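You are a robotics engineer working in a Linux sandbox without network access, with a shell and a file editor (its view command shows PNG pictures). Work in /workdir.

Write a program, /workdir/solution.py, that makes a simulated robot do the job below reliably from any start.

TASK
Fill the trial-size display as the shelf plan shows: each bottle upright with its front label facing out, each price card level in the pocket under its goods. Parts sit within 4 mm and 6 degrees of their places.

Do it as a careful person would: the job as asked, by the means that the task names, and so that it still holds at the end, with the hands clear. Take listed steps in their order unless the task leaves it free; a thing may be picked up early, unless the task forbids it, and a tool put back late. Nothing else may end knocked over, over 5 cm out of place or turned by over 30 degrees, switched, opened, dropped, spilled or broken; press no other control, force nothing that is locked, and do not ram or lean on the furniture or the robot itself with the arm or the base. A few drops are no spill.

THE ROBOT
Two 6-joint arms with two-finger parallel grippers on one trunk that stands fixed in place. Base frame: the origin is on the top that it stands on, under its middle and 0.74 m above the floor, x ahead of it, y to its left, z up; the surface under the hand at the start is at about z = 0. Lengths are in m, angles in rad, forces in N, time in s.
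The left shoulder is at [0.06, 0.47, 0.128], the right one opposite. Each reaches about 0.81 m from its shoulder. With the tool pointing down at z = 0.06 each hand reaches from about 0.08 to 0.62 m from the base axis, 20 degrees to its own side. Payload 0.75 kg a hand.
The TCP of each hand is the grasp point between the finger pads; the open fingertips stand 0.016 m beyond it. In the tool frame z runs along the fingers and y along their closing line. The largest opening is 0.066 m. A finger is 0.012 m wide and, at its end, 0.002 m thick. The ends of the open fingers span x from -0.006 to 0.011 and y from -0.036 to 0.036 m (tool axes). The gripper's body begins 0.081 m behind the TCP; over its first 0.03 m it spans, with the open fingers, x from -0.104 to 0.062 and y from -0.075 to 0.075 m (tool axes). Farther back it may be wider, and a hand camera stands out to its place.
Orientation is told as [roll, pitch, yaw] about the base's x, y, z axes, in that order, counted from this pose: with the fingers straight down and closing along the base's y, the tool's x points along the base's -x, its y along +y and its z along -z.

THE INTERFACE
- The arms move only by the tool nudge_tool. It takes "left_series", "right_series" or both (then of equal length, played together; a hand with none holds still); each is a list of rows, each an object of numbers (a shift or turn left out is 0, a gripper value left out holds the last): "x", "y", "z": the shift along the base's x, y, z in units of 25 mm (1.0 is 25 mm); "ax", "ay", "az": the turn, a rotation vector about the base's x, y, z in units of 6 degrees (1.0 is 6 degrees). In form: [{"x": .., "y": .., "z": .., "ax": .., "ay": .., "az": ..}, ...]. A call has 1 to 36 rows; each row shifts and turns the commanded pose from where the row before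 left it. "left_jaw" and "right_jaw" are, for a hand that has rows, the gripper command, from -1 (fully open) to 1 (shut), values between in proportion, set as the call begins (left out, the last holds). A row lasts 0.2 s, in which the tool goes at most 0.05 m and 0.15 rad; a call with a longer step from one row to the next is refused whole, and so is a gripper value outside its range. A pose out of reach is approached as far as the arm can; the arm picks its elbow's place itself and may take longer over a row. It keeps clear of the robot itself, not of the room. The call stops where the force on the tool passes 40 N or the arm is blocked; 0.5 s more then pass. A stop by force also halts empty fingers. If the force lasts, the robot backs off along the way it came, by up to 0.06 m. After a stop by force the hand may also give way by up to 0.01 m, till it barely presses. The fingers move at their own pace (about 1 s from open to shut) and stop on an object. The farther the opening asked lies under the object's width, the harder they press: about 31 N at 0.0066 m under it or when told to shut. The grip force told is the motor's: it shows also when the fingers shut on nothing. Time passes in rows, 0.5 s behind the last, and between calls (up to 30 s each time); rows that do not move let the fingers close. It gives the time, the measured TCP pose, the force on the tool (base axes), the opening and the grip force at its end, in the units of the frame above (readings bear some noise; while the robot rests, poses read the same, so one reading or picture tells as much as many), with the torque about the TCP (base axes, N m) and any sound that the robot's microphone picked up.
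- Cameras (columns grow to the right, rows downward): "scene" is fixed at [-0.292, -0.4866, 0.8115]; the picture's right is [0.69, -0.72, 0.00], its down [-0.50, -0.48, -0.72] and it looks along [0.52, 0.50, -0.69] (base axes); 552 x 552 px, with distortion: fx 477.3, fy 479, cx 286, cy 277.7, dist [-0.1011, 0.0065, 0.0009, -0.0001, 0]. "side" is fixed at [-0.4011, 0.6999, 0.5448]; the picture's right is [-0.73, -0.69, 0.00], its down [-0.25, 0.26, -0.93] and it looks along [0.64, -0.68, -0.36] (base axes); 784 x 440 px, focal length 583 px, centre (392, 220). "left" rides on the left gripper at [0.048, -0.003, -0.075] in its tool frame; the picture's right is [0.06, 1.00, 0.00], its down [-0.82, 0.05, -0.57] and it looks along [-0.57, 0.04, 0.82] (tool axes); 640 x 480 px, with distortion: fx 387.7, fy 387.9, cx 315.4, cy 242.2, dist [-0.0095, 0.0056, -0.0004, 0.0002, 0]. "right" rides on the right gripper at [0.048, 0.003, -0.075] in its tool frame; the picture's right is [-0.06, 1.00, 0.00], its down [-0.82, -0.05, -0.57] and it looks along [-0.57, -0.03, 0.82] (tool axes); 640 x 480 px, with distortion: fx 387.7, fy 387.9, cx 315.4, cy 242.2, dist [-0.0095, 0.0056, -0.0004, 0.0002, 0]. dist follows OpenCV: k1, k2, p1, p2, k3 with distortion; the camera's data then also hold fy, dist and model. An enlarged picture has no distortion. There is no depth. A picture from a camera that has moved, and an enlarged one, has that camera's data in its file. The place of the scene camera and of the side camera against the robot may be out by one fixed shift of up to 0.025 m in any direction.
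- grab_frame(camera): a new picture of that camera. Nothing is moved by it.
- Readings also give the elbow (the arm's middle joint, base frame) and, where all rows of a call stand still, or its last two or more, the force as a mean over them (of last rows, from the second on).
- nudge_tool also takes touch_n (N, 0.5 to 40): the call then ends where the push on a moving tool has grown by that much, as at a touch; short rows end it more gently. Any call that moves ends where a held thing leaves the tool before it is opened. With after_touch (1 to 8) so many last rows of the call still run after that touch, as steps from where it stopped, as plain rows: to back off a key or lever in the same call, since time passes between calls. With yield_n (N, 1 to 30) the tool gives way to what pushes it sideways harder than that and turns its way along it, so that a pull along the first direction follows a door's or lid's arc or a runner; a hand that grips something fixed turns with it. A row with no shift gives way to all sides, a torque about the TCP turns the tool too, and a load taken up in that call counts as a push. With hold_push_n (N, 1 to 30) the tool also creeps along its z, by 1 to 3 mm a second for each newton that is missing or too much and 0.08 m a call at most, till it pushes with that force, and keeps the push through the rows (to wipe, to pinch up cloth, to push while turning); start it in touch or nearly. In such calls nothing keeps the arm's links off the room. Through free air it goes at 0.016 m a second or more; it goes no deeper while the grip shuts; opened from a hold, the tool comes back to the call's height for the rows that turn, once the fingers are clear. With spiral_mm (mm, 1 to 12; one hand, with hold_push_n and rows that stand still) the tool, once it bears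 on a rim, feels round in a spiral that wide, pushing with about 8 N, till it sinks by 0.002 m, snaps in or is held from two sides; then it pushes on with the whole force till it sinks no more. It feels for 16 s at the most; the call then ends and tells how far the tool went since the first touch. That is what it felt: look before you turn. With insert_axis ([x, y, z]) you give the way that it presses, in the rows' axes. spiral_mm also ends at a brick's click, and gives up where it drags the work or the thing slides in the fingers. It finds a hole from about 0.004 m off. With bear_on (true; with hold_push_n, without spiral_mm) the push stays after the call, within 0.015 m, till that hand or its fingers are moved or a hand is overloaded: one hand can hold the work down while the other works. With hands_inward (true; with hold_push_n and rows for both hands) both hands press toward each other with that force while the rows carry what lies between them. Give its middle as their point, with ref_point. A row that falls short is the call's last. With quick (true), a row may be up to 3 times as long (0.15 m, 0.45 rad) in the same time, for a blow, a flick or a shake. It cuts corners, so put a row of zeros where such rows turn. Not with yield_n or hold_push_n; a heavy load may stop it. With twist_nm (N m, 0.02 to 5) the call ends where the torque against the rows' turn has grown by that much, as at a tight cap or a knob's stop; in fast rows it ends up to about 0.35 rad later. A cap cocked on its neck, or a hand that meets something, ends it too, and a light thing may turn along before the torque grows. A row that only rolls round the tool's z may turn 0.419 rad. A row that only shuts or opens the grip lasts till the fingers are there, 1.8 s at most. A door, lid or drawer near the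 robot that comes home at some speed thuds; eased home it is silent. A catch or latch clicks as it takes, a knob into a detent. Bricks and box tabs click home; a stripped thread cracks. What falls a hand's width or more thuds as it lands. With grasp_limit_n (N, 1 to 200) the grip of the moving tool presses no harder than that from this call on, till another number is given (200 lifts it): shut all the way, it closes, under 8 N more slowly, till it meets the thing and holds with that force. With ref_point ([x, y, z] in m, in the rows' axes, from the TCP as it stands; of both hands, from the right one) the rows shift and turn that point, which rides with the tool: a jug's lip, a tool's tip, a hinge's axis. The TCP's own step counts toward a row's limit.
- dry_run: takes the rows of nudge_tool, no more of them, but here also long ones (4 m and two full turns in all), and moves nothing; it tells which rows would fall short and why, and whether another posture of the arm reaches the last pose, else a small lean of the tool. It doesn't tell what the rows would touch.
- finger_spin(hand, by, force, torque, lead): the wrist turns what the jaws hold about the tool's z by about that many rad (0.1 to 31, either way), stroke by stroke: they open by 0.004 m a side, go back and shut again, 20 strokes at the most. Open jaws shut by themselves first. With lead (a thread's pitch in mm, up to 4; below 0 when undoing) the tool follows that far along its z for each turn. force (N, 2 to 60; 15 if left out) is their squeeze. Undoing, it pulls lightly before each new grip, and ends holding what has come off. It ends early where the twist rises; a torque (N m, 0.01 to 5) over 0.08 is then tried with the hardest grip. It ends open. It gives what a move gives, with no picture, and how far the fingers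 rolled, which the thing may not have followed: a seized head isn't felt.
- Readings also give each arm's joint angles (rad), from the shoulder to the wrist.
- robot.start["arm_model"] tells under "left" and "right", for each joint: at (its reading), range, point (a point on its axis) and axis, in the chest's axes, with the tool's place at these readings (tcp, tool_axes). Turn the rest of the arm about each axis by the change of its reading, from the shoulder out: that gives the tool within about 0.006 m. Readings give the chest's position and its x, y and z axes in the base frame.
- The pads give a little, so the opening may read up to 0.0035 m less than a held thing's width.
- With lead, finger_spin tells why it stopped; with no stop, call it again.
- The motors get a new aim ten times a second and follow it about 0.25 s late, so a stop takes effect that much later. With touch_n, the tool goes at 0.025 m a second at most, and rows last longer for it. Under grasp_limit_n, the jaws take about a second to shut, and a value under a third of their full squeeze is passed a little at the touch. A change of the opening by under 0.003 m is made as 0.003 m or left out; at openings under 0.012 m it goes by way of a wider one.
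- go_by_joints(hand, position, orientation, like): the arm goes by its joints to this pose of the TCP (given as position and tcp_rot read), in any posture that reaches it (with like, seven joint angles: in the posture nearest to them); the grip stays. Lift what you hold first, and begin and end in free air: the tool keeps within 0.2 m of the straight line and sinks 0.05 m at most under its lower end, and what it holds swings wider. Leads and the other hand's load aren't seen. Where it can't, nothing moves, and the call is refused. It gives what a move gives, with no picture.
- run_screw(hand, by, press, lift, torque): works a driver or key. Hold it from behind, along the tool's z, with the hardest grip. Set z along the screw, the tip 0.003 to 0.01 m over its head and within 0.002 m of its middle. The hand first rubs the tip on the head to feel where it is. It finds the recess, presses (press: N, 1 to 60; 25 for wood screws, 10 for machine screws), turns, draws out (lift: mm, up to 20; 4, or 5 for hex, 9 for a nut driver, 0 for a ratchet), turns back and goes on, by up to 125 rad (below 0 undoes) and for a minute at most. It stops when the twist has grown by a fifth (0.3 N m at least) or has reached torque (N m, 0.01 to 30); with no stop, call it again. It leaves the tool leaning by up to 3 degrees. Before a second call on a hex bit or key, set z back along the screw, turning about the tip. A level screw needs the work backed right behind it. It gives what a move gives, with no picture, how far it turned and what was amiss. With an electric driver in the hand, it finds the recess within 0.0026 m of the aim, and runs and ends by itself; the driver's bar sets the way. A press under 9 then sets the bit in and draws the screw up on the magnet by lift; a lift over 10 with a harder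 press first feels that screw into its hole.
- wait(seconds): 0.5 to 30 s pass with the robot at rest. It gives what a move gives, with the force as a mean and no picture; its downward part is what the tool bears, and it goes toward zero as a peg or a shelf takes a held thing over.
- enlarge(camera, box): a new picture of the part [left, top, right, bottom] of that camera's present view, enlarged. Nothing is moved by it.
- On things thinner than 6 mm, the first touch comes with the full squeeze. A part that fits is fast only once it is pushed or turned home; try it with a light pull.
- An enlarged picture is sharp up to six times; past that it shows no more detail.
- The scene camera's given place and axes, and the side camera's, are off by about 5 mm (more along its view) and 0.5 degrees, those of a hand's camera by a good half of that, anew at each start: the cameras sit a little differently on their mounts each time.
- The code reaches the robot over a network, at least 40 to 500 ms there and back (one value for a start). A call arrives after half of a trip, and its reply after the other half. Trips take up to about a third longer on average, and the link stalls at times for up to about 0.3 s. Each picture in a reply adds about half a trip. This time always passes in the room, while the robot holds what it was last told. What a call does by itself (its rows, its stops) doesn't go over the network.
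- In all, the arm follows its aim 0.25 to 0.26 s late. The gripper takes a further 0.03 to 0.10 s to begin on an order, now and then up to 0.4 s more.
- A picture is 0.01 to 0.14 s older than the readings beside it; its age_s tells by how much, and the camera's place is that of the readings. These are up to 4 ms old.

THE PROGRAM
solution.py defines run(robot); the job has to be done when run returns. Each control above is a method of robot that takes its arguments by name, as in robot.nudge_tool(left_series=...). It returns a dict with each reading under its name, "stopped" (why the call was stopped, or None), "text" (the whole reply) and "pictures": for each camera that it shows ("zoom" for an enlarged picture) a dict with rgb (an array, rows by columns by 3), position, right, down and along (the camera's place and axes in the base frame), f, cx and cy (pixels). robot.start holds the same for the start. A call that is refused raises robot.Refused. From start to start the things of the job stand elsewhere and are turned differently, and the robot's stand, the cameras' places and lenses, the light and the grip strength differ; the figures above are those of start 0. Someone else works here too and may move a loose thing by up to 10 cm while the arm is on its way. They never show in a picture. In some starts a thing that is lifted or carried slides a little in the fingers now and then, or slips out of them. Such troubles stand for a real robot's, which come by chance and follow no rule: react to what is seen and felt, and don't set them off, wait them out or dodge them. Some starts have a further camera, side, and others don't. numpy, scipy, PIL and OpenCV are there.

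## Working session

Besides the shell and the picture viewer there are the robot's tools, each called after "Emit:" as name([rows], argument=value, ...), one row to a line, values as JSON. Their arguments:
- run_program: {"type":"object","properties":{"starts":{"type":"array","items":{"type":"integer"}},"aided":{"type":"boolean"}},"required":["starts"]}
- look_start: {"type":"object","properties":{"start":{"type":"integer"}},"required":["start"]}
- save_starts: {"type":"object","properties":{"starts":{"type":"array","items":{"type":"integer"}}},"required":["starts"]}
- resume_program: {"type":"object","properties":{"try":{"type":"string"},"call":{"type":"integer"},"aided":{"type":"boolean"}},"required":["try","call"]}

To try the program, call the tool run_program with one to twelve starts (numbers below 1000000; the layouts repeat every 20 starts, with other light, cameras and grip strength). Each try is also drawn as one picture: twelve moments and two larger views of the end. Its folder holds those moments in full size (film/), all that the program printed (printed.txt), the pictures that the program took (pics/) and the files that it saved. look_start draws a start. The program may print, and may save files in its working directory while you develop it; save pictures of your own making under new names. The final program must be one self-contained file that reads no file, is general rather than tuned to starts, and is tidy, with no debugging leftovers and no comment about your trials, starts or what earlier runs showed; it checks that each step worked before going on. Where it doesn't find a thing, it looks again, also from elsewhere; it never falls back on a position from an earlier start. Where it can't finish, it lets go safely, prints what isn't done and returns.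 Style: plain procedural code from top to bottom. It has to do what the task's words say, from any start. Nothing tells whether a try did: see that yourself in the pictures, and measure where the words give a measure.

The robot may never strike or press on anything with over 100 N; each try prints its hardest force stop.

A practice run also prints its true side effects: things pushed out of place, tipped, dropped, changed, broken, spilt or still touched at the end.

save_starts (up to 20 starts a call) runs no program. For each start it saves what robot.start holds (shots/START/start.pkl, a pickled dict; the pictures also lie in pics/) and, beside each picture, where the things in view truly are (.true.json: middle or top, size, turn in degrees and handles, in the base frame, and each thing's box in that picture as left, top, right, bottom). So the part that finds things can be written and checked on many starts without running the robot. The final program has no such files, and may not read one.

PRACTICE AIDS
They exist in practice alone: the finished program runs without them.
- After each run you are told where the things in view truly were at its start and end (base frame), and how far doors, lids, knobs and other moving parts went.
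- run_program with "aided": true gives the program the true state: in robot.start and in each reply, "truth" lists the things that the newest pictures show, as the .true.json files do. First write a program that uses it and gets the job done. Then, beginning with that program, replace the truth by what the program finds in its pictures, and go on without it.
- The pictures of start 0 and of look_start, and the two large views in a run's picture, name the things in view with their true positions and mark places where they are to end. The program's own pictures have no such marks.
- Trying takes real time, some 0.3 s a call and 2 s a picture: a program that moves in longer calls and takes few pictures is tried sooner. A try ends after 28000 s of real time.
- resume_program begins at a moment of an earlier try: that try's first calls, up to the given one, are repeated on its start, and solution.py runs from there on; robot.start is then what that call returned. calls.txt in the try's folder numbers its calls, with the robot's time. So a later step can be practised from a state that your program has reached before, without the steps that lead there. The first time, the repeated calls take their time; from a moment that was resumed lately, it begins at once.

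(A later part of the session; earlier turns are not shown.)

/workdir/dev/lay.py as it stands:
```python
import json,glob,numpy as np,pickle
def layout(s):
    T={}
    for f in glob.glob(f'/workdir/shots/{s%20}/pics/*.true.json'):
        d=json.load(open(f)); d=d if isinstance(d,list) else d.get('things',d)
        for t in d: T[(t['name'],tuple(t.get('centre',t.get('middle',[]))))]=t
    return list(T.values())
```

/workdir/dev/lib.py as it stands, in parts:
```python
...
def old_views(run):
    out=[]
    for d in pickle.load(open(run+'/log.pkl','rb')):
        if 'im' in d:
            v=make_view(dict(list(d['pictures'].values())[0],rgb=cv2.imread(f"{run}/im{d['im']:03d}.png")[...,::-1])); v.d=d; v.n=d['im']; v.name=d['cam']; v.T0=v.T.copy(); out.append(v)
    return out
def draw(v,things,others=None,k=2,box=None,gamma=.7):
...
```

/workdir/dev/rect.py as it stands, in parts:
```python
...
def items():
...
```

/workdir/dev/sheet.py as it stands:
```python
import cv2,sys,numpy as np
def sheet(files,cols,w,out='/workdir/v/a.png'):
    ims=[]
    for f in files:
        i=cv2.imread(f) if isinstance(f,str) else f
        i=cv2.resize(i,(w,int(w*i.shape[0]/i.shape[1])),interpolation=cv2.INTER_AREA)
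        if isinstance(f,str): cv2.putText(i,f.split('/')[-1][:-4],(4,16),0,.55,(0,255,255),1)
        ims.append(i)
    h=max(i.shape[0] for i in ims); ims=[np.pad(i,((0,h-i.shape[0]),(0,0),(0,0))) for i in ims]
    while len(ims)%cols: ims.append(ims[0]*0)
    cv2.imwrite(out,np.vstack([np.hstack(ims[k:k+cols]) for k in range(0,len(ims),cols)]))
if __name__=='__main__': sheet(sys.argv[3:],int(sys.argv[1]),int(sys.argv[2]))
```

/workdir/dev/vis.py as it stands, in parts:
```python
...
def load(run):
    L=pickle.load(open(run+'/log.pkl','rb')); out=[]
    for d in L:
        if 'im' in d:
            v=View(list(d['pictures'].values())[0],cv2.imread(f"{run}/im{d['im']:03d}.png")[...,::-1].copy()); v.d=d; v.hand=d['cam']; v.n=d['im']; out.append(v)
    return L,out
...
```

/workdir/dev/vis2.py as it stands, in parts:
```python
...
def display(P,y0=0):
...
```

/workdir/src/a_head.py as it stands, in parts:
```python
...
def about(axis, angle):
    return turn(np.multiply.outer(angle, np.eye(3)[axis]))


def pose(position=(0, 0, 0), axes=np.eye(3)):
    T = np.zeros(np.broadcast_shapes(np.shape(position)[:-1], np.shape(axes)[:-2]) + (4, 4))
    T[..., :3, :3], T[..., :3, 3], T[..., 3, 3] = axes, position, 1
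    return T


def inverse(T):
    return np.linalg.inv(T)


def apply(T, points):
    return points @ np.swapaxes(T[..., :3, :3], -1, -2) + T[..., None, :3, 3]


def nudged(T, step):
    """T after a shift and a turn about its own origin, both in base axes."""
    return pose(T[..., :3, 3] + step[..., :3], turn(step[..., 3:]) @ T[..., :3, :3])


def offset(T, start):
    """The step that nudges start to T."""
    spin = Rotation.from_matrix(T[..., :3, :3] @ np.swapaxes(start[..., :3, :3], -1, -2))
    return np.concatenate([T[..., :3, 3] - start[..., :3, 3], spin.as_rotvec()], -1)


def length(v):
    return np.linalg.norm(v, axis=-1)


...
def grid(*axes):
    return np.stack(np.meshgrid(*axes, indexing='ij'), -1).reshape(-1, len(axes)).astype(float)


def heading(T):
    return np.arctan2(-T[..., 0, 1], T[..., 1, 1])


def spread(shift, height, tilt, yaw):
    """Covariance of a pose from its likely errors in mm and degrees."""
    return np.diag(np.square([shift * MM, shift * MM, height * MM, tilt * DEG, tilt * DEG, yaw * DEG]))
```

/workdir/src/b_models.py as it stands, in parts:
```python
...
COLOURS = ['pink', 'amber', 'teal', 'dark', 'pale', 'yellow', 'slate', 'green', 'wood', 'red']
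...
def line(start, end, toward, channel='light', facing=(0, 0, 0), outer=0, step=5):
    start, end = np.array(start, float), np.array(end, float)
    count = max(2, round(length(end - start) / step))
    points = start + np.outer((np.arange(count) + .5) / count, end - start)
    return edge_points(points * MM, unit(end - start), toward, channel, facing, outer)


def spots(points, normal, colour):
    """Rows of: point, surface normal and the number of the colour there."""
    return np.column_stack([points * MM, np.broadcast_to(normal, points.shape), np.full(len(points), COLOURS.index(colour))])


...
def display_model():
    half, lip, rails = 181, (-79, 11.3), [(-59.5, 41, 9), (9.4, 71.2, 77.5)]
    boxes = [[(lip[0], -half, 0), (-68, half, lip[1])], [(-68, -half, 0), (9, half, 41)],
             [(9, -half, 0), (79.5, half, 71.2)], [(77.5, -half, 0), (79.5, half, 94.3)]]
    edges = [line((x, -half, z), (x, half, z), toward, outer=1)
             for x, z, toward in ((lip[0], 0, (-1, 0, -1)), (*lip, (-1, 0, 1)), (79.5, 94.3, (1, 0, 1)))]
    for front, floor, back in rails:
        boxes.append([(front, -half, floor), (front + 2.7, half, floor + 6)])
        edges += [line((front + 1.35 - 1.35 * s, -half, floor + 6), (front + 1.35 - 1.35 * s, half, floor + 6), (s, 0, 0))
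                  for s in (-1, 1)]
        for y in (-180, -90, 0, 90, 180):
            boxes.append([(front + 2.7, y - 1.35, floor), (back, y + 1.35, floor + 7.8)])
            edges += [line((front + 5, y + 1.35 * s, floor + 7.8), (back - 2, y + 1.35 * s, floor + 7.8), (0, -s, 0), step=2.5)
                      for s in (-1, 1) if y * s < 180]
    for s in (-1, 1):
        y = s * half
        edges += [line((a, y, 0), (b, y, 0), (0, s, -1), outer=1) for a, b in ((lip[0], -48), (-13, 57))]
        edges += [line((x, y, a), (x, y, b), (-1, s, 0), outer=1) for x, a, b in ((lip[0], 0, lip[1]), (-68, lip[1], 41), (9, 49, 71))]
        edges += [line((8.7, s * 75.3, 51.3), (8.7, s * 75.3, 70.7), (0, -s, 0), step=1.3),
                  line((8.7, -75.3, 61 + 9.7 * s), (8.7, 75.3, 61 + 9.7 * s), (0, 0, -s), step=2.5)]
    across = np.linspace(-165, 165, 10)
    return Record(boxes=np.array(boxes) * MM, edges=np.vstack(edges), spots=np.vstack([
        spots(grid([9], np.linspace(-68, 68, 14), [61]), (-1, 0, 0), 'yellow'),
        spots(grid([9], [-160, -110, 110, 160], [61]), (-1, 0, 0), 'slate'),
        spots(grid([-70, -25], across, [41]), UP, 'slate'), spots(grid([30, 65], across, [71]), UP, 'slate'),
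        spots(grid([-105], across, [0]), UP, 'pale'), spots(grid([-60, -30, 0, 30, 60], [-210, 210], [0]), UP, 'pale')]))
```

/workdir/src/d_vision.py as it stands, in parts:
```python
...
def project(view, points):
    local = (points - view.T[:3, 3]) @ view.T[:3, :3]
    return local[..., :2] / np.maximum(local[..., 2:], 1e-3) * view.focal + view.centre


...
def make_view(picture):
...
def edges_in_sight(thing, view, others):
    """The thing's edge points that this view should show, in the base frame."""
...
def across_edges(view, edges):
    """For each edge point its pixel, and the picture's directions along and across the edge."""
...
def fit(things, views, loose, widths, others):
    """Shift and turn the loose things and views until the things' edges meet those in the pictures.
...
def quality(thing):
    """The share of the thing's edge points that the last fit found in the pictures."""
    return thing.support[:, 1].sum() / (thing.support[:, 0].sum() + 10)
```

View /workdir/v/a.png

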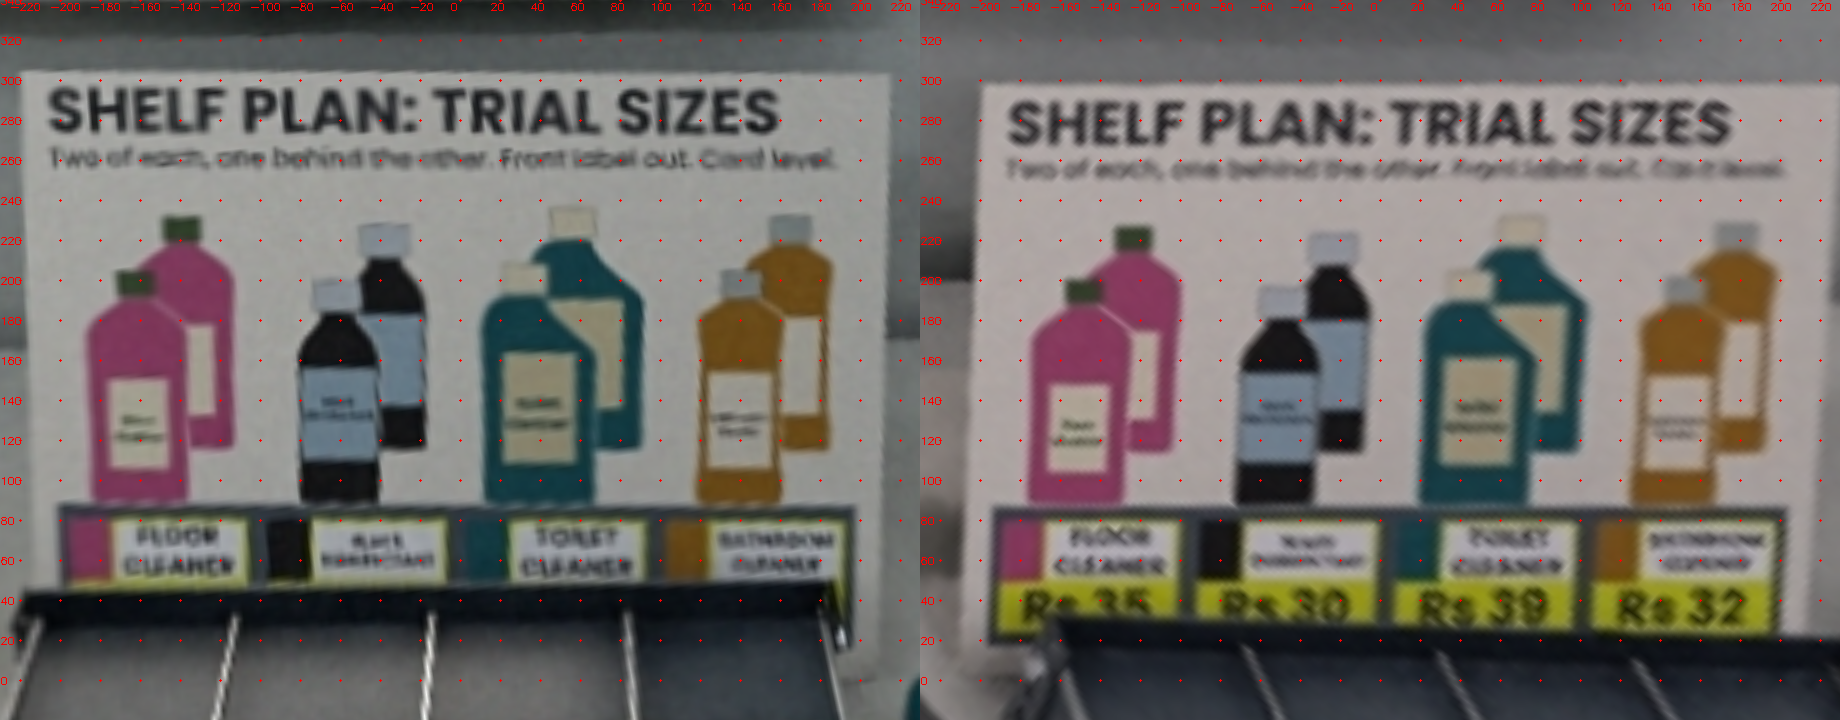

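```bash
cd /workdir/src; cat >> b_models.py <<'E'
def on_board(across, upward):
    """Points on the leaning face of the shelf plan; across runs to the left."""
    u, w = grid(across, upward).T
    return np.column_stack([w * np.sin(28 * DEG), u, 2 + w * np.cos(28 * DEG)])


def board_model():
    normal, lanes = (-np.cos(28 * DEG), 0, np.sin(28 * DEG)), np.array([148.5, 49.5, -49.5, -148.5])
    steps = [[(z * np.tan(28 * DEG) - 2, -210, z), (193, 210, z + 33.2)] for z in np.arange(8) * 33.2]
    return Record(boxes=np.array(steps) * MM, normal=normal, lanes=lanes, spots=np.vstack([
        spots(on_board(np.add.outer(lanes, [-42, -10, 20, 42]).ravel(), [27, 46]), normal, 'yellow'),
        spots(on_board([-198, -99, 0, 99, 198], [30, 60, 84]), normal, 'slate'),
        spots(on_board([-195, -99, 0, 99, 195], [105, 150, 200, 243]), normal, 'pale'),
        spots(on_board(lanes - 10, [66]), normal, 'pale')]))


def fingers_model():
    """The outline of the fully open fingers in the tool frame, as the hand's own camera sees it."""
    return Record(boxes=np.zeros((0, 2, 3)), edges=np.vstack([
        line((a[0], y, a[1]), (b[0], y, b[1]), toward, step=step) for y in (-33, 33) for a, b, toward, step in (
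            ((-.3, 15.9), (8, 15.9), UP, .5), ((-1.5, 14.9), (-8.4, -29), (-1, 0, 0), 1.5), ((9.6, 14.9), (22.1, -24), (1, 0, 0), 1.5))]))


E
cat > c_arms.py <<'E'
# ---------------------------------------------------------------- the arms

SHOULDERS = {'left': np.array([.06, .47, .128]), 'right': np.array([.06, -.47, .128])}
UPPER_ARM, FOREARM, HAND = np.array([.06, 0, .3]), .3, .2
JOINT_RANGES = np.array([(-2.9, 2.9), (-1.7, 1.15), (.4, 2.95), (-2.7, 2.7), (.35, 2.1), (-2.85, 2.85)])
FINGERS_DOWN = np.diag([-1., 1, -1])
FLANGE = np.array([[0, 0, 1.], [0, 1, 0], [-1, 0, 0]])
OPEN = .066
# What is calibrated for each arm, by its likely size: the joints' offsets, their give under the arm's
# weight, the place of the arm's foot, and the camera's pose on the hand.
LIKELY_ERRORS = np.r_[[.04] * 6, [.02] * 3, [2 * MM] * 3, [.5 * MM] * 3, [.3 * DEG] * 3]


def elbow_and_wrist(name, q):
    upper = about(2, q[..., 0]) @ about(1, q[..., 1])
    fore = upper @ about(1, q[..., 2] - np.pi / 2)
    elbow = SHOULDERS[name] + upper @ UPPER_ARM
    return elbow, elbow + FOREARM * fore[..., 0], fore


def tool_for(name, q):
    _, wrist, fore = elbow_and_wrist(name, q)
    axes = fore @ about(0, q[..., 3]) @ about(1, q[..., 4]) @ about(0, q[..., 5]) @ FLANGE
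    return pose(wrist + HAND * axes[..., 2], axes)


def joints_for(name, T):
    x, y, z = np.moveaxis(T[..., :3, 3] - HAND * T[..., :3, 2] - SHOULDERS[name], -1, 0)
    upper, bend, span = length(UPPER_ARM), np.arctan2(UPPER_ARM[0], UPPER_ARM[2]), np.sqrt(x * x + y * y + z * z)
    waist = np.arctan2(y, x)
    shoulder = np.arctan2(np.hypot(x, y), z) - bend - np.arccos(np.clip((upper ** 2 + span ** 2 - FOREARM ** 2) / (2 * upper * span), -1, 1))
    elbow = np.pi + bend - np.arccos(np.clip((upper ** 2 + FOREARM ** 2 - span ** 2) / (2 * upper * FOREARM), -1, 1))
    M = about(1, np.pi / 2 - shoulder - elbow) @ about(2, -waist) @ T[..., :3, :3] @ FLANGE.T
    return np.stack([waist, shoulder, elbow, np.arctan2(M[..., 1, 0], -M[..., 2, 0]),
                     np.arccos(np.clip(M[..., 0, 0], -1, 1)), np.arctan2(M[..., 0, 1], M[..., 0, 2])], -1)


def joint_errors(q, errors):
    """How far the joints truly stand from their readings."""
    upper, fore = np.sin(q[..., 1] + .2), np.sin(q[..., 1] + q[..., 2])
    hand = np.sin(q[..., 1] + q[..., 2]) * np.cos(q[..., 4]) * np.cos(q[..., 3]) + np.cos(q[..., 1] + q[..., 2]) * np.sin(q[..., 4])
    levers = np.stack([upper + .6 * fore + .2 * hand, fore + .35 * hand, hand], -1)
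    return errors[..., :6] + (levers * errors[..., 6:9]) @ np.eye(6)[[1, 2, 4]]


def true_tool(arm, q, errors=None):
    errors = arm.errors if errors is None else errors
    return pose(errors[..., 9:12]) @ tool_for(arm.name, q + joint_errors(q, errors))


def true_camera(arm, q, errors=None):
    errors = arm.errors if errors is None else errors
    return true_tool(arm, q, errors) @ nudged(arm.mount, errors[..., 12:])


def readings_for(arm, T):
    """The joint readings at which the tool truly has the pose T."""
    q = joints_for(arm.name, pose(-arm.errors[9:12]) @ T)
    return q - joint_errors(q - arm.errors[:6], arm.errors)


def read_tool(reply, name):
    return pose(reply[name + '_position'], Rotation.from_euler('xyz', reply[name + '_tcp_rot']).as_matrix() @ FINGERS_DOWN)


def make_arm(start, name):
    T, gap = read_tool(start, name), start[name + '_finger_gap']
    q = joints_for(name, T)
    return Record(name=name, side=1 if name == 'left' else -1, q=q, aim=T, gap=gap, slack=np.zeros(6), held=None,
                  mount=inverse(T) @ make_view(start['pictures'][name]).T, errors=np.zeros(len(LIKELY_ERRORS)), sightings=[])


def calibrate(arms, display, move_display=False):
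    """Fit the arms' errors (and the display's place, if asked) to all sightings of the display so far."""
    count = len(LIKELY_ERRORS)
    scales = np.r_[np.tile(LIKELY_ERRORS, len(arms)), np.array([1, 1, 1]) * (1 if move_display else 1e-9)]
    for _ in range(4):
        H = np.eye(len(scales))
        g = -np.r_[np.concatenate([arm.errors for arm in arms]), 0, 0, 0] / scales
        for k, arm in enumerate(arms):
            columns = np.r_[k * count:(k + 1) * count, -3, -2, -1]
            trials = np.vstack([np.zeros(count + 3), np.eye(count + 3) * 1e-4])
            places = inverse(nudged(display.T, trials[:, count:] @ np.eye(6)[[0, 1, 5]]))
            for q, seen, covariance in arm.sightings:
                misses = offset(seen, places @ true_camera(arm, q, arm.errors + trials[:, :count]))
                weight = np.linalg.inv(covariance + spread(1, 1, .25, .25))
                weight /= 1 + misses[0] @ weight @ misses[0] / 40
                J = (misses[:1] - misses[1:]).T / 1e-4 * scales[columns]
                H[np.ix_(columns, columns)] += J.T @ weight @ J
                g[columns] += J.T @ weight @ misses[0]
        step = np.linalg.solve(H, g) * scales
        for k, arm in enumerate(arms):
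            arm.errors = arm.errors + step[k * count:(k + 1) * count]
        display.T = nudged(display.T, step[-3:] @ np.eye(6)[[0, 1, 5]])


E
cat >> d_vision.py <<'E'
def ramp(value, low, high):
    return np.clip((value - low) / (high - low), 0, 1)


def colour_maps(view):
    """For each of COLOURS, how well every other pixel of the picture suits it (-1 to 1): sharp, and smeared."""
    if not hasattr(view, 'maps'):
        roots = np.sqrt(cv2.pyrDown(view.rgb).astype(np.float32) + 2)
        free = view.free[::2, ::2] > 0
        lowest = roots.min(-1)
        roots /= np.median(roots[free & (lowest >= np.percentile(lowest[free], 65))], 0)
        light = roots.mean(-1)
        chroma = (roots @ np.array([2 / 2.45, -1 / 2.45 + 1j / 1.41, -1 / 2.45 - 1j / 1.41], np.complex64)) / light
        grey = ramp(abs(chroma), .17, .11)
        share = {'dark': grey * ramp(light, .6, .45), 'slate': grey * ramp(light, .82, .7), 'pale': grey * ramp(light, .62, .76)}
        for colour, hue, width, least in (('pink', -30, 14, .07), ('amber', 38, 8, .15), ('teal', -172, 12, .09),
                                          ('yellow', 66, 9, .18), ('green', 95, 25, .05), ('wood', 25, 12, .07), ('red', 8, 14, .15)):
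            share[colour] = np.exp(-.5 * (np.angle(chroma * np.exp(-1j * hue * DEG), deg=True) / width) ** 2) * ramp(abs(chroma), least, 2 * least)
        sharp = np.array([share[c] - .5 if c == 'pale' else 1.3 * share[c] - .3 - .5 * share['pale'] for c in COLOURS], np.float32) * free
        view.maps = [sharp, np.array([cv2.GaussianBlur(layer, (0, 0), view.focal[0] / 110) for layer in sharp])]
    return view.maps


def colour_scores(spot_rows, poses, views, smeared=False):
    """For each of the poses, how well the pictures have these spots' colours at their places."""
    total, count = np.zeros(len(poses)), np.zeros(len(poses))
    colours = spot_rows[:, 6].astype(int)
    for view in views:
        layers = colour_maps(view)[smeared]
        local = (inverse(view.T) @ poses).astype(np.float32)
        points = apply(local, spot_rows[:, :3].astype(np.float32))
        normals = spot_rows[:, 3:6].astype(np.float32) @ np.swapaxes(local[:, :3, :3], 1, 2)
        depth = np.maximum(points[..., 2], 1e-3)
        x, y = [np.clip((points[..., k] / depth * view.focal[k] + view.centre[k]) / 2 + .5, 0, layers.shape[2 - k] - 1).astype(int) for k in (0, 1)]
        values = layers[colours, y, x]
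        weights = ramp(-np.einsum('psk,psk->ps', points, normals) / depth, .1, .4) * (values != 0)
        total, count = total + (values * weights).sum(1), count + weights.sum(1)
    return total / (count + .25 * len(spot_rows))


def climb(spot_rows, poses, views, scatter):
    """Improve on these poses by ever smaller random steps; gives the best pose and its score."""
    for scale in (1, .8, .6, .4, .3, .2, .12):
        tries = poses[rng.integers(len(poses), size=260)]
        poses = np.vstack([poses, nudged(tries, rng.normal(size=(len(tries), 6)) * np.sqrt(np.diag(scatter)) * scale)])
        scores = colour_scores(spot_rows, poses, views, scale > .5)
        poses = poses[np.argsort(-scores)[:8]]
    return poses[0], scores.max()


def best_seeds(spot_rows, seeds, views, count, apart):
    """Up to count groups of the best seeds, at least so far apart."""
    few = spot_rows[np.linspace(0, len(spot_rows) - 1, min(len(spot_rows), 36)).astype(int)]
    scores = np.concatenate([colour_scores(few, part, views, True) for part in np.array_split(seeds, len(seeds) // 4000 + 1)])
    seeds = seeds[np.argsort(-scores)[:1500]]
    groups = []
    while len(seeds) and len(groups) < count:
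        middles = apply(seeds, few[:, :3].mean(0)[None])[:, 0]
        near = length(middles - middles[0]) < apart
        groups.append(seeds[near][:12])
        seeds = seeds[~near]
    return groups


def standing(x, y, yaw, z=0):
    places = grid(x, y, [z], yaw)
    return pose(places[:, :3], about(2, places[:, 3]))


def finger_corners(gap, side):
    return np.array([(x, side * (gap / 2 / MM + y), z) for z, xs, ys in ((17, (-2.5, 10.5), (-1, 3.5)), (-62, (-15, 30), (-1, 23)))
                     for x in xs for y in ys]) * MM


def mask_fingers(view, arm):
    on_hand = Record(T=arm.mount, focal=view.focal, centre=view.centre)
    for side in (-1, 1):
        pixels = np.clip(project(on_hand, finger_corners(view.gap, side)), -20000, 20000).astype(np.int32)
        cv2.fillConvexPoly(view.free, cv2.convexHull(pixels), 0)


def find_mount(arm, views):
    """Find how the camera truly sits on the hand, from the open fingers in its pictures."""
    brightest = np.max([view.rgb for view in views], 0)
    right, down, along = arm.mount[:3, :3].T
    view = make_view(dict(rgb=brightest, f=views[0].focal[0], fy=views[0].focal[1], cx=views[0].centre[0], cy=views[0].centre[1],
                          position=arm.mount[:3, 3], right=right, down=down, along=along))
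    fingers = Record(model=fingers_model(), T=pose())
    fit([fingers], [view], [(view, arm.mount, spread(2, 2.5, .3, .3))], [4, 2.5, 1.5, .8, .4, .2], [])
    if quality(fingers) > .4:
        arm.mount = view.T


def search_camera(view, display, others):
    """Find the camera's pose against the display when it is hardly known; gives the fit's quality."""
    told, model = view.T, display.model
    seeds = standing(np.arange(.1, .65, .02), np.arange(-.4, .4, .02), np.arange(-30, 31, 6) * DEG)
    best = Record(score=-1)
    for group in best_seeds(model.spots, seeds, [view], 3, .05):
        view.T = told
        found, _ = climb(model.spots, group, [view], spread(12, 15, 2, 3))
        for k in range(5):
            view.T = guess = display.T @ inverse(nudged(found, rng.normal(size=6) * [.003, .003, .005, .02, .02, .01] * (k > 0))) @ told
            fit([display], [view], [(view, guess, spread(25, 25, 3, 3))], [5, 3, 2, 1.3, .8], others)
            score = display.support[0, 1] / (display.support[0, 0] + 200)
            if score > best.score:
                best = Record(score=score, T=view.T, covariance=view.covariance)
    view.T, view.covariance = best.T, best.covariance
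    return best.score


E
cd ../dev; cat > t2.py <<'E'
from lib import *
from lay import layout
import time
D=display_model()
def load_hand(run,s):
    start=pickle.load(open(f'../shots/{s%20}/start.pkl','rb')); arms={h:make_arm(start,h) for h in SHOULDERS}
    V=[v for v in old_views(run) if v.name in arms and v.d['box'] is None]
    for v in V:
        r=v.d['reading']; T=read_tool(r,v.name); v.q=joints_for(v.name,T); v.gap=r[v.name+'_finger_gap']; arms[v.name].mount=inverse(T)@v.T
    for h,a in arms.items():
        vs=[v for v in V if v.name==h]
        if vs:
            m0=a.mount; find_mount(a,vs[:4]); print(h,offset(a.mount,m0)*1e3)
        for v in vs: mask_fingers(v,a); v.T=true_camera(a,v.q)
    return arms,V
if __name__=='__main__':
  ims=[]
  for s in (0,1):
    arms,V=load_hand(f'../runs/008_start{s}',s); disp=Record(model=D,T=pose())
    for v in V:
        t0=time.time(); told=v.T; q=search_camera(v,disp,[]); P=told@inverse(v.T)
        print(v.n,round(q,2),disp.support,offset(P,pose())*[1e3,1e3,1e3,57,57,57],round(time.time()-t0,1)); ims.append(draw(v,[disp],k=1)); ims[-1][v.free==0]//=2
  sheet(ims,4,470)
E
python3 t2.py
```

```text
left [-1.78 -1.34  4.92  3.65 -4.47 -1.77]
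right [ 0.76 -0.52 -2.96  4.23  2.44 -0.58]
1 0.62 [[510.   262.07]] [336.16 -33.14  -0.62  -0.98   1.32  -2.29] 0.6
2 0.56 [[919.   624.75]] [334.   -26.77  16.11  -1.42   0.26  -2.48] 0.8
3 0.57 [[1006.    685.24]] [338.27 -37.43  15.67  -1.06  -0.93  -2.43] 0.8
4 0.18 [[141.    48.36]] [257.1  135.03   7.54   0.49   2.13   2.15] 0.5
5 0.32 [[906.   354.05]] [346.1  -69.47  -1.27   4.92   0.97  -0.47] 0.8
6 0.54 [[1008.    177.42]] [344.07 -18.33  -2.63  -0.23   1.2    0.12] 0.8
left [ 0.29  1.24 -3.67 -1.81 -3.25 -1.3 ]
right [-1.71 -1.46  3.36 -0.42  3.84  2.07]
1 0.49 [[322.   255.01]] [ 335.83 -111.64   -6.43    0.23    1.74   -1.64] 0.6
2 0.56 [[831.   354.62]] [340.33 -27.94  18.99  -1.53   0.89  -1.42] 0.8
3 0.54 [[1006.    655.83]] [344.4  -40.41  18.14  -1.65  -0.53  -1.6 ] 0.9
4 0.19 [[139.    63.04]] [258.66 125.72  -1.71   1.12   0.68   5.02] 0.5
5 0.52 [[917.   579.55]] [319.06 -28.76  -4.58  -1.41   3.3    2.27] 0.8
6 0.31 [[1007.    322.12]] [322.82  55.1   -8.17  -6.9    2.42  -2.11] 0.9
```

View /workdir/v/a.png

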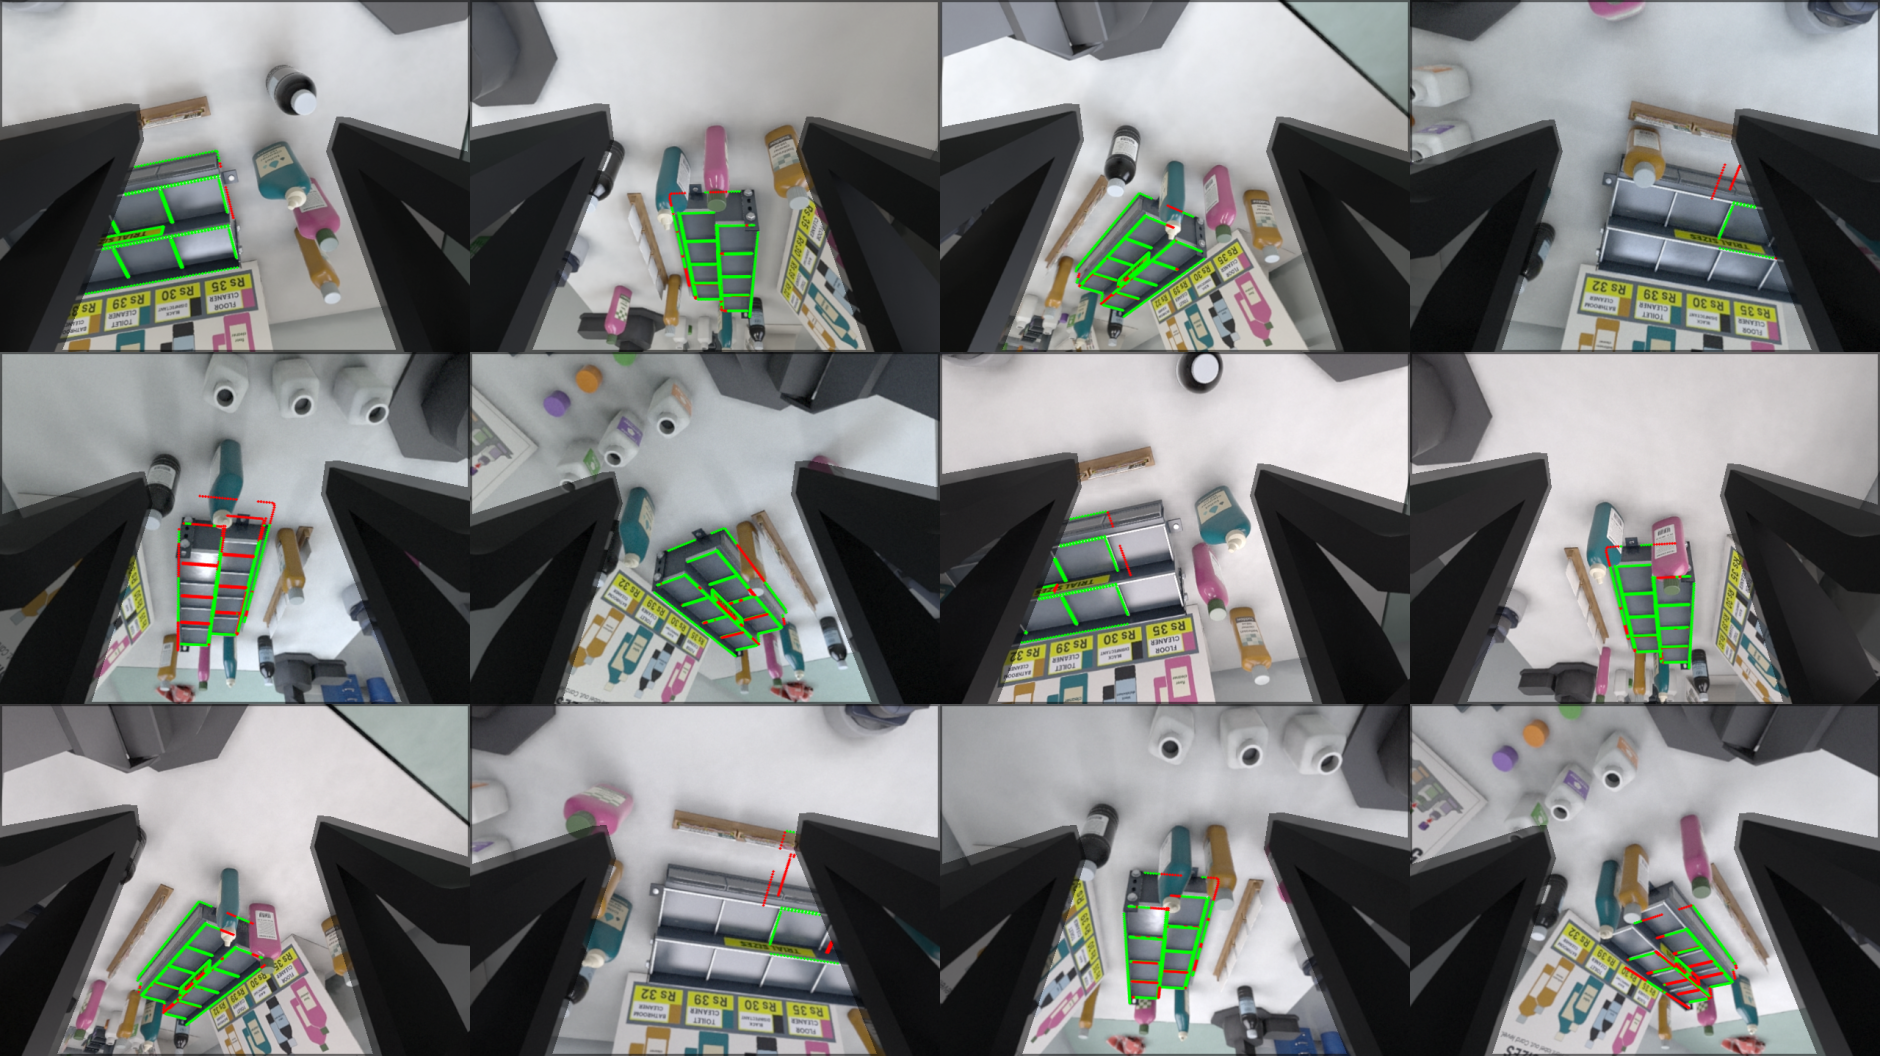

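```bash
cd /workdir/dev; cat >> lib.py <<'E'
PAL=np.array([(160,60,220),(0,140,230),(140,130,0),(0,0,0),(255,255,255),(0,255,255),(110,90,80),(0,160,0),(40,70,120),(0,0,220)],np.uint8)
def classes(v):
    m=colour_maps(v)[0].copy(); m[4]*=1.2; m[6]*=.8; m[8]*=.9; im=PAL[m.argmax(0)]; im[m.max(0)<.25]=(170,170,170); return im
E
python3 - <<'E'
from t2 import *
ims=[]
for s in (0,1):
    arms,V=load_hand(f'../runs/008_start{s}',s); ims+=[classes(v) for v in V]
sheet(ims,4,400)
E
```

```text
left [-1.78 -1.34  4.92  3.65 -4.47 -1.77]
right [ 0.76 -0.52 -2.96  4.23  2.44 -0.58]
left [ 0.29  1.24 -3.67 -1.81 -3.25 -1.3 ]
right [-1.71 -1.46  3.36 -0.42  3.84  2.07]
```

View /workdir/v/a.png

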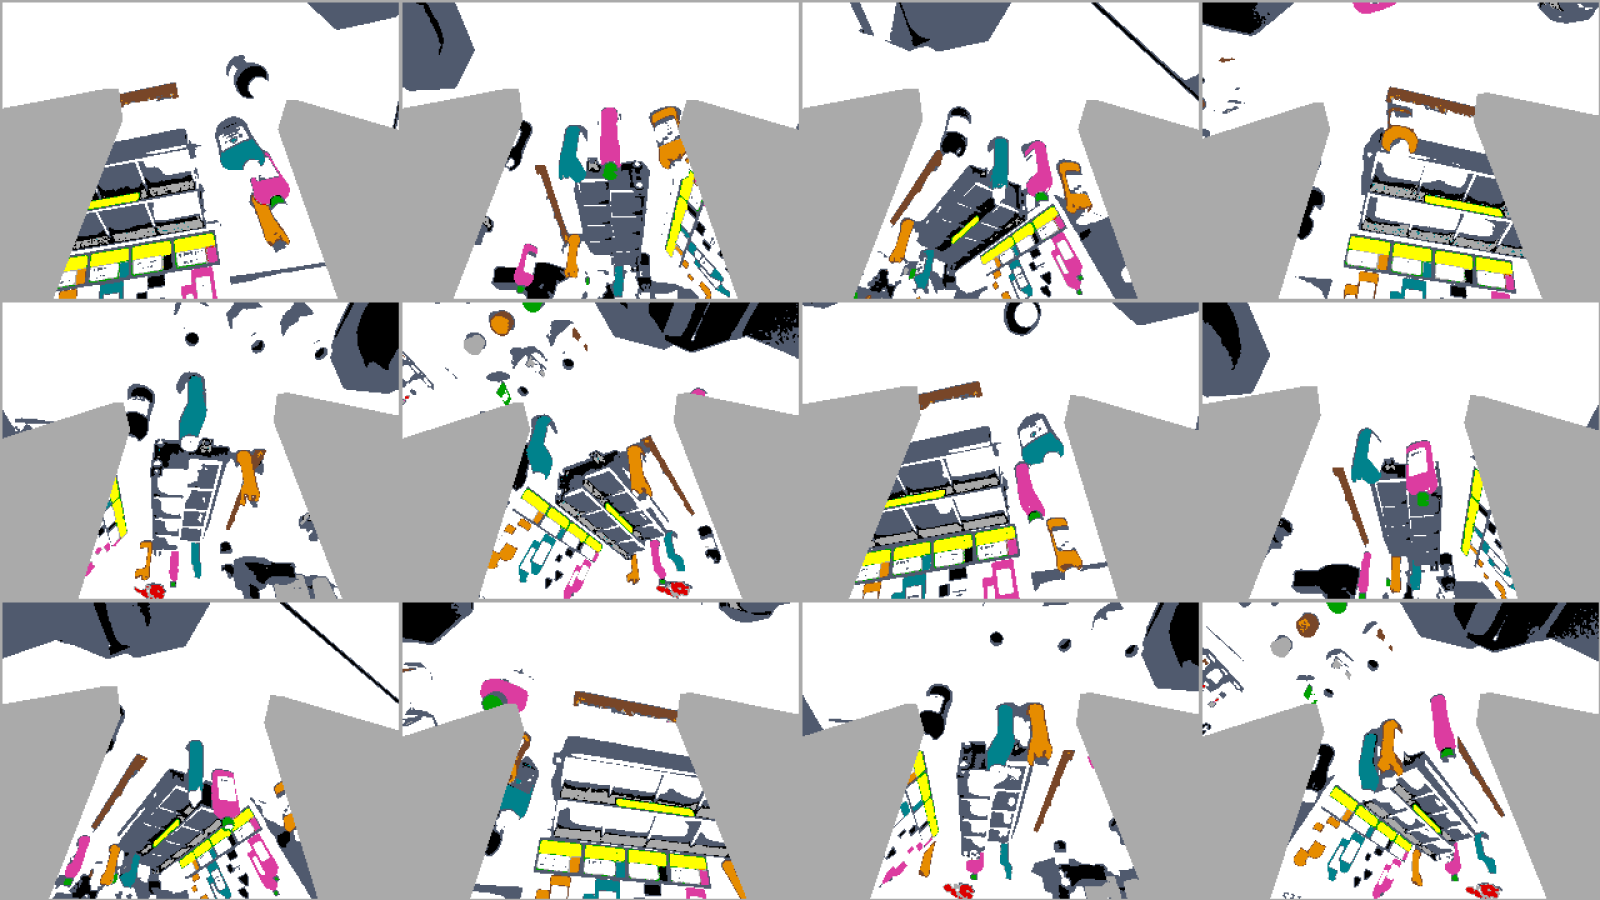

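```bash
cd /workdir/src; python3 - <<'E'
s=open('d_vision.py').read()
a=s.index("def colour_scores"); b=s.index("def standing")
s=s[:a]+'''def look_up(layers, which, points, view):
    """The values of half-size layers at points given in the camera's frame."""
    depth = np.maximum(points[..., 2], 1e-3)
    x, y = [np.clip((points[..., k] / depth * view.focal[k] + view.centre[k]) / 2 + .5, 0, layers.shape[2 - k] - 1).astype(int)
            for k in (0, 1)]
    return layers[which, y, x]


def colour_judge(spot_rows, views):
    """A function that tells for poses how well the pictures have these spots' colours at their places."""
    def judge(poses, rough):
        rows = spot_rows[::len(spot_rows) // 40 + 1] if len(poses) > 1000 else spot_rows
        total, count = np.zeros(len(poses)), np.zeros(len(poses))
        for view in views:
            local = (inverse(view.T) @ poses).astype(np.float32)
            points = apply(local, rows[:, :3].astype(np.float32))
            normals = rows[:, 3:6].astype(np.float32) @ np.swapaxes(local[:, :3, :3], 1, 2)
            values = look_up(colour_maps(view)[rough], rows[:, 6].astype(int), points, view)
            weights = ramp(-np.einsum('psk,psk->ps', points, normals) / (abs(points[..., 2]) + 1e-3), .1, .4) * (values != 0)
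            total, count = total + (values * weights).sum(1), count + weights.sum(1)
        return total / (count + .25 * len(rows))
    return judge


def edge_judge(thing, view):
    """A function that tells for poses near the thing's own how well its light and dark edges meet the picture's."""
    wide = Record(**{**vars(view), 'free': np.ones((3000, 3000), np.uint8), 'centre': view.centre + 1200})
    edges = edges_in_sight(thing, wide, [])[::3]
    across = across_edges(view, edges)[2]
    directions = np.round(np.arctan2(across[:, 1], across[:, 0]) / (np.pi / 8)).astype(int) % 16
    points = apply(inverse(thing.T), edges[:, :3]).astype(np.float32)
    gx, gy = [slope[..., :2].mean(-1) for slope in view.slopes]
    layers = []
    for angle in np.arange(16) * np.pi / 8:
        slope = np.maximum(gx * np.cos(angle) + gy * np.sin(angle) - 2 * abs(gy * np.cos(angle) - gx * np.sin(angle)), 0)
        layers.append(cv2.pyrDown((slope ** 2 / (slope ** 2 + .25 ** 2) * view.free).astype(np.float32)))
    blur = view.focal[0] / 390
    layers = [np.array([cv2.GaussianBlur(layer, (0, 0), width) - cv2.GaussianBlur(layer, (0, 0), 5 * blur) for layer in layers])
              for width in (.7 * blur, 1.8 * blur)]
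    return lambda poses, rough: look_up(layers[rough], directions, apply((inverse(view.T) @ poses).astype(np.float32), points), view).sum(1)


def climb(judge, poses, scatter):
    """Improve on these poses by ever smaller random steps; gives the best pose and its score."""
    for scale in (1, .8, .6, .4, .3, .2, .12):
        tries = poses[rng.integers(len(poses), size=260)]
        poses = np.vstack([poses, nudged(tries, rng.normal(size=(len(tries), 6)) * np.sqrt(np.diag(scatter)) * scale)])
        scores = judge(poses, scale > .5)
        poses = poses[np.argsort(-scores)[:8]]
    return poses[0], scores.max()


def search(judge, seeds, count, apart, scatter):
    """Climb from up to count of the best seeds that lie at least so far apart; gives (pose, score), best first."""
    scores = np.concatenate([judge(part, True) for part in np.array_split(seeds, len(seeds) // 4000 + 1)])
    seeds, found = seeds[np.argsort(-scores)[:1500]], []
    while len(seeds) and len(found) < count:
        middles = apply(seeds, .05 * UP[None])[:, 0]
        near = length(middles - middles[0]) < apart
        found.append(climb(judge, seeds[near][:12], scatter))
        seeds = seeds[~near]
    return sorted(found, key=lambda item: -item[1])


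'''+s[b:]
s=s.replace('''def standing(x, y, yaw, z=0):
    places = grid(x, y, [z], yaw)''','''def standing(x, y, yaw, z=(0,)):
    places = grid(x, y, z, yaw)''')
a=s.index("def search_camera")
s=s[:a]+'''def search_camera(view, display, others):
    """Find the camera's pose against the display when it is only roughly known; gives the fit's quality."""
    told, steps = view.T, np.arange(-.072, .073, .008)
    seeds = display.T @ standing(steps, steps, np.arange(-8, 9, 2) * DEG, np.arange(-.03, .031, .015))
    best = Record(score=-1)
    for found, _ in search(edge_judge(display, view), seeds, 6, .015, spread(5, 7, 2, 1.5)):
        view.T = guess = display.T @ inverse(found) @ told
        fit([display], [view], [(view, guess, spread(25, 25, 3, 3))], [3, 2, 1.3, .8], others)
        score = display.support[0, 1] / (display.support[0, 0] + 200)
        if score > best.score:
            best = Record(score=score, T=view.T, covariance=view.covariance)
    view.T, view.covariance = best.T, best.covariance
    return best.score


'''
open('d_vision.py','w').write(s)
s=open('b_models.py').read()
s=s.replace("""        spots(grid([9], [-160, -110, 110, 160], [61]), (-1, 0, 0), 'slate'),
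        spots(grid([-70, -25], across, [41]), UP, 'slate'), spots(grid([30, 65], across, [71]), UP, 'slate'),
        spots(grid([-105], across, [0]), UP, 'pale'), spots(grid([-60, -30, 0, 30, 60], [-210, 210], [0]), UP, 'pale')]))""",
"""        spots(grid([9], [-160, -110, 110, 160], [61]), (-1, 0, 0), 'slate'),
        spots(grid([-68], across, [20]), (-1, 0, 1), 'slate'), spots(grid([77], across, [82]), (-1, 0, 1), 'slate'),
        *[spots(grid([-50, -15, 20, 55], [s * half], [25]), (0, s, 0), 'slate') for s in (-1, 1)],
        spots(grid([-105], across, [0]), UP, 'pale'), spots(grid([-60, -30, 0, 30, 60], [-215, 215], [0]), UP, 'pale')]))""")
open('b_models.py','w').write(s)
E
cd ../dev; python3 - <<'E'
from t2 import *
ims=[]
for s in (0,1):
    arms,V=load_hand(f'../runs/008_start{s}',s); disp=Record(model=D,T=pose())
    F=[v for v in old_views(f'../runs/008_start{s}') if v.name in('scene','side')]
    t0=time.time()
    for vs in (V,F,V+F):
        r=search(colour_judge(D.spots,vs),standing(np.arange(.15,.6,.02),np.arange(-.4,.4,.02),np.arange(-30,31,6)*DEG),3,.06,spread(12,0,0,3))
        print([(T[:2,3]*1e3//1,round(heading(T)/DEG),round(q,2)) for T,q in r],time.time()-t0)
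    disp.T=r[0][0]
    for v in V+F:
        t0=time.time(); told=v.T; q=search_camera(v,disp,[]); P=told@inverse(v.T)@disp.T
        print(v.n,round(q,2),offset(P,pose())*[1e3,1e3,1e3,57,57,57],round(time.time()-t0,1))
        if v in V and q>.4: arms[v.name].sightings.append((v.q,inverse(disp.T)@v.T,v.covariance))
    calibrate(list(arms.values()),disp,True); print(disp.T[:3,3]*1e3,heading(disp.T)/DEG)
    for a in arms.values():
        print(a.errors*1e3)
        for q,seen,c in a.sightings: print('  ',offset(disp.T@seen,true_camera(a,q))*[1e3,1e3,1e3,57,57,57],np.sqrt(np.diag(c))*[1e3,1e3,1e3,57,57,57])
E
```

```text
left [-1.78 -1.34  4.92  3.65 -4.47 -1.77]
right [ 0.76 -0.52 -2.96  4.23  2.44 -0.58]
[(array([342., -41.]), -2, np.float64(0.46)), (array([343., -42.]), -1, np.float64(0.46)), (array([249., -47.]), 2, np.float64(0.28))] 0.2293844223022461
[(array([354., -17.]), 5, np.float64(0.38)), (array([ 416., -198.]), -17, np.float64(0.12)), (array([ 329., -155.]), -11, np.float64(0.12))] 0.3175392150878906
[(array([345., -45.]), 0, np.float64(0.39)), (array([345., -45.]), 0, np.float64(0.39)), (array([246., -23.]), 1, np.float64(0.21))] 0.4974243640899658
1 0.62 [336.18 -33.12  -0.62  -0.96   1.3   -2.27] 0.5
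2 0.56 [334.02 -26.69  16.12  -1.41   0.24  -2.47] 0.5Traceback (most recent call last):
  File "<stdin>", line 14, in <module>
ValueError: The truth value of an array with more than one element is ambiguous. Use a.any() or a.all()
```

```bash
cd /workdir/dev; cat > t3.py <<'E'
from t2 import *
for s in (0,1):
    arms,V=load_hand(f'../runs/008_start{s}',s); disp=Record(model=D,T=pose())
    F=[v for v in old_views(f'../runs/008_start{s}') if v.name in('scene','side')]
    disp.T=search(colour_judge(D.spots,V+F),standing(np.arange(.15,.6,.02),np.arange(-.4,.4,.02),np.arange(-30,31,6)*DEG),3,.06,spread(12,0,0,3))[0][0]
    for v in V+F:
        t0=time.time(); told=v.T; q=search_camera(v,disp,[]); P=told@inverse(v.T)@disp.T
        print(v.n,round(q,2),offset(P,pose())*[1e3,1e3,1e3,57,57,57],round(time.time()-t0,1))
        if v.name in arms and q>.4: arms[v.name].sightings.append((v.q,inverse(disp.T)@v.T,v.covariance))
    calibrate(list(arms.values()),disp,True); print(disp.T[:3,3]*1e3,heading(disp.T)/DEG)
    for a in arms.values():
        print(a.errors*1e3)
        for q,seen,c in a.sightings: print('  ',offset(disp.T@seen,true_camera(a,q))*[1e3,1e3,1e3,57,57,57],np.sqrt(np.diag(c))*[1e3,1e3,1e3,57,57,57])
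E
python3 t3.py
```

```text
left [-1.78 -1.34  4.92  3.65 -4.47 -1.77]
right [ 0.76 -0.52 -2.96  4.23  2.44 -0.58]
1 0.62 [336.2  -33.13  -0.63  -0.97   1.29  -2.27] 0.5
2 0.56 [334.03 -26.7   16.12  -1.41   0.24  -2.47] 0.5
3 0.57 [338.31 -37.59  15.6   -1.08  -0.92  -2.46] 0.5
4 0.64 [355.37 -25.85  -4.31  -0.93   0.32   0.54] 0.5
5 0.57 [345.13 -26.04  -5.53  -1.27   1.16   0.48] 0.5
6 0.54 [344.31 -17.86  -2.91  -0.18   1.15   0.16] 0.5
7 0.55 [362.33   4.51  -2.45  -0.03  -0.02   0.04] 0.5
8 0.34 [360.38 -14.71 -12.49   0.47  -0.32   0.31] 0.5
[357.41 -17.23   0.  ] 0.12299151009931406
[ -1.74  -1.92   6.57  24.6  -10.04 -34.4   -6.6    4.32  -2.33  -0.01   0.15   0.14  -0.05   0.02   0.    -5.36   1.69  -0.69]
   [ 0.57 -0.88  1.56  0.23  0.13  0.02] [2.46 2.74 2.14 0.31 0.37 0.22]
   [-1.47 -0.61 -1.57 -0.08 -0.14  0.19] [1.53 1.1  1.84 0.12 0.2  0.09]
   [ 1.75  0.62  1.02  0.08  0.14 -0.13] [2.01 1.09 2.29 0.12 0.24 0.12]
[ -3.46  -2.79   7.93  12.47 -23.64   1.7   -2.9    2.79   0.89   0.01  -0.15  -0.27   0.11   0.02   0.03   1.8   -5.63  -0.05]
   [-1.58  2.21  1.74 -0.25 -0.28 -0.22] [2.11 1.9  1.76 0.21 0.32 0.16]
   [-0.15 -0.05 -3.67  0.39 -0.   -0.04] [1.41 0.95 1.78 0.12 0.19 0.08]
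   [ 2.09  0.24 -0.55 -0.03  0.23  0.15] [1.99 0.99 2.39 0.13 0.25 0.12]
left [ 0.29  1.24 -3.67 -1.81 -3.25 -1.3 ]
right [-1.71 -1.46  3.36 -0.42  3.84  2.07]
1 0.65 [338.23 -21.68  -5.93   0.09   1.89  -1.69] 0.5
2 0.56 [340.41 -27.4   19.27  -1.51   0.85  -1.42] 0.4
3 0.54 [344.43 -40.57  18.07  -1.68  -0.52  -1.64] 0.5
4 0.65 [360.36 -38.75  -7.54  -2.94   0.13   2.06] 0.5
5 0.52 [319.19 -29.07  -4.43  -1.44   3.22   2.26] 0.5
6 0.52 [321.8   -1.24  -4.     0.79   2.84   1.73] 0.5
7 0.6 [371.96 -11.51   0.4    0.47  -0.43   0.21] 0.5
8 0.52 [363.95 -20.97 -11.42   0.26  -0.63  -0.06] 0.6
[364.   -14.93   0.  ] 0.4964938903616098
[  0.85  -0.53   2.56  28.48 -23.27 -21.14  -4.69   5.34  -1.18   0.01   0.68  -0.13  -0.05   0.06   0.02  -2.22   0.07  -0.65]
   [-0.13 -0.69  0.81  0.13 -0.02  0.25] [2.28 2.63 1.99 0.29 0.34 0.2 ]
   [-1.14 -0.97 -3.13 -0.19 -0.1  -0.02] [1.52 1.1  1.92 0.13 0.2  0.09]
   [ 2.41  0.91  2.58  0.11  0.3  -0.14] [2.06 1.17 2.36 0.13 0.25 0.12]
[  3.5    2.89   0.76  24.44 -60.15  29.09  -1.68   3.7    0.6   -0.01  -0.68  -0.47   0.03  -0.05   0.04   2.96  -2.85   0.77]
   [-0.63  0.41  0.64 -0.09 -0.15 -0.14] [1.86 1.71 1.61 0.19 0.28 0.14]
   [-0.78  0.66 -3.89  0.39 -0.1  -0.09] [1.43 1.03 1.76 0.12 0.2  0.09]
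   [ 2.39 -0.39  2.28 -0.18  0.4   0.14] [2.02 1.03 2.32 0.13 0.25 0.13]
```

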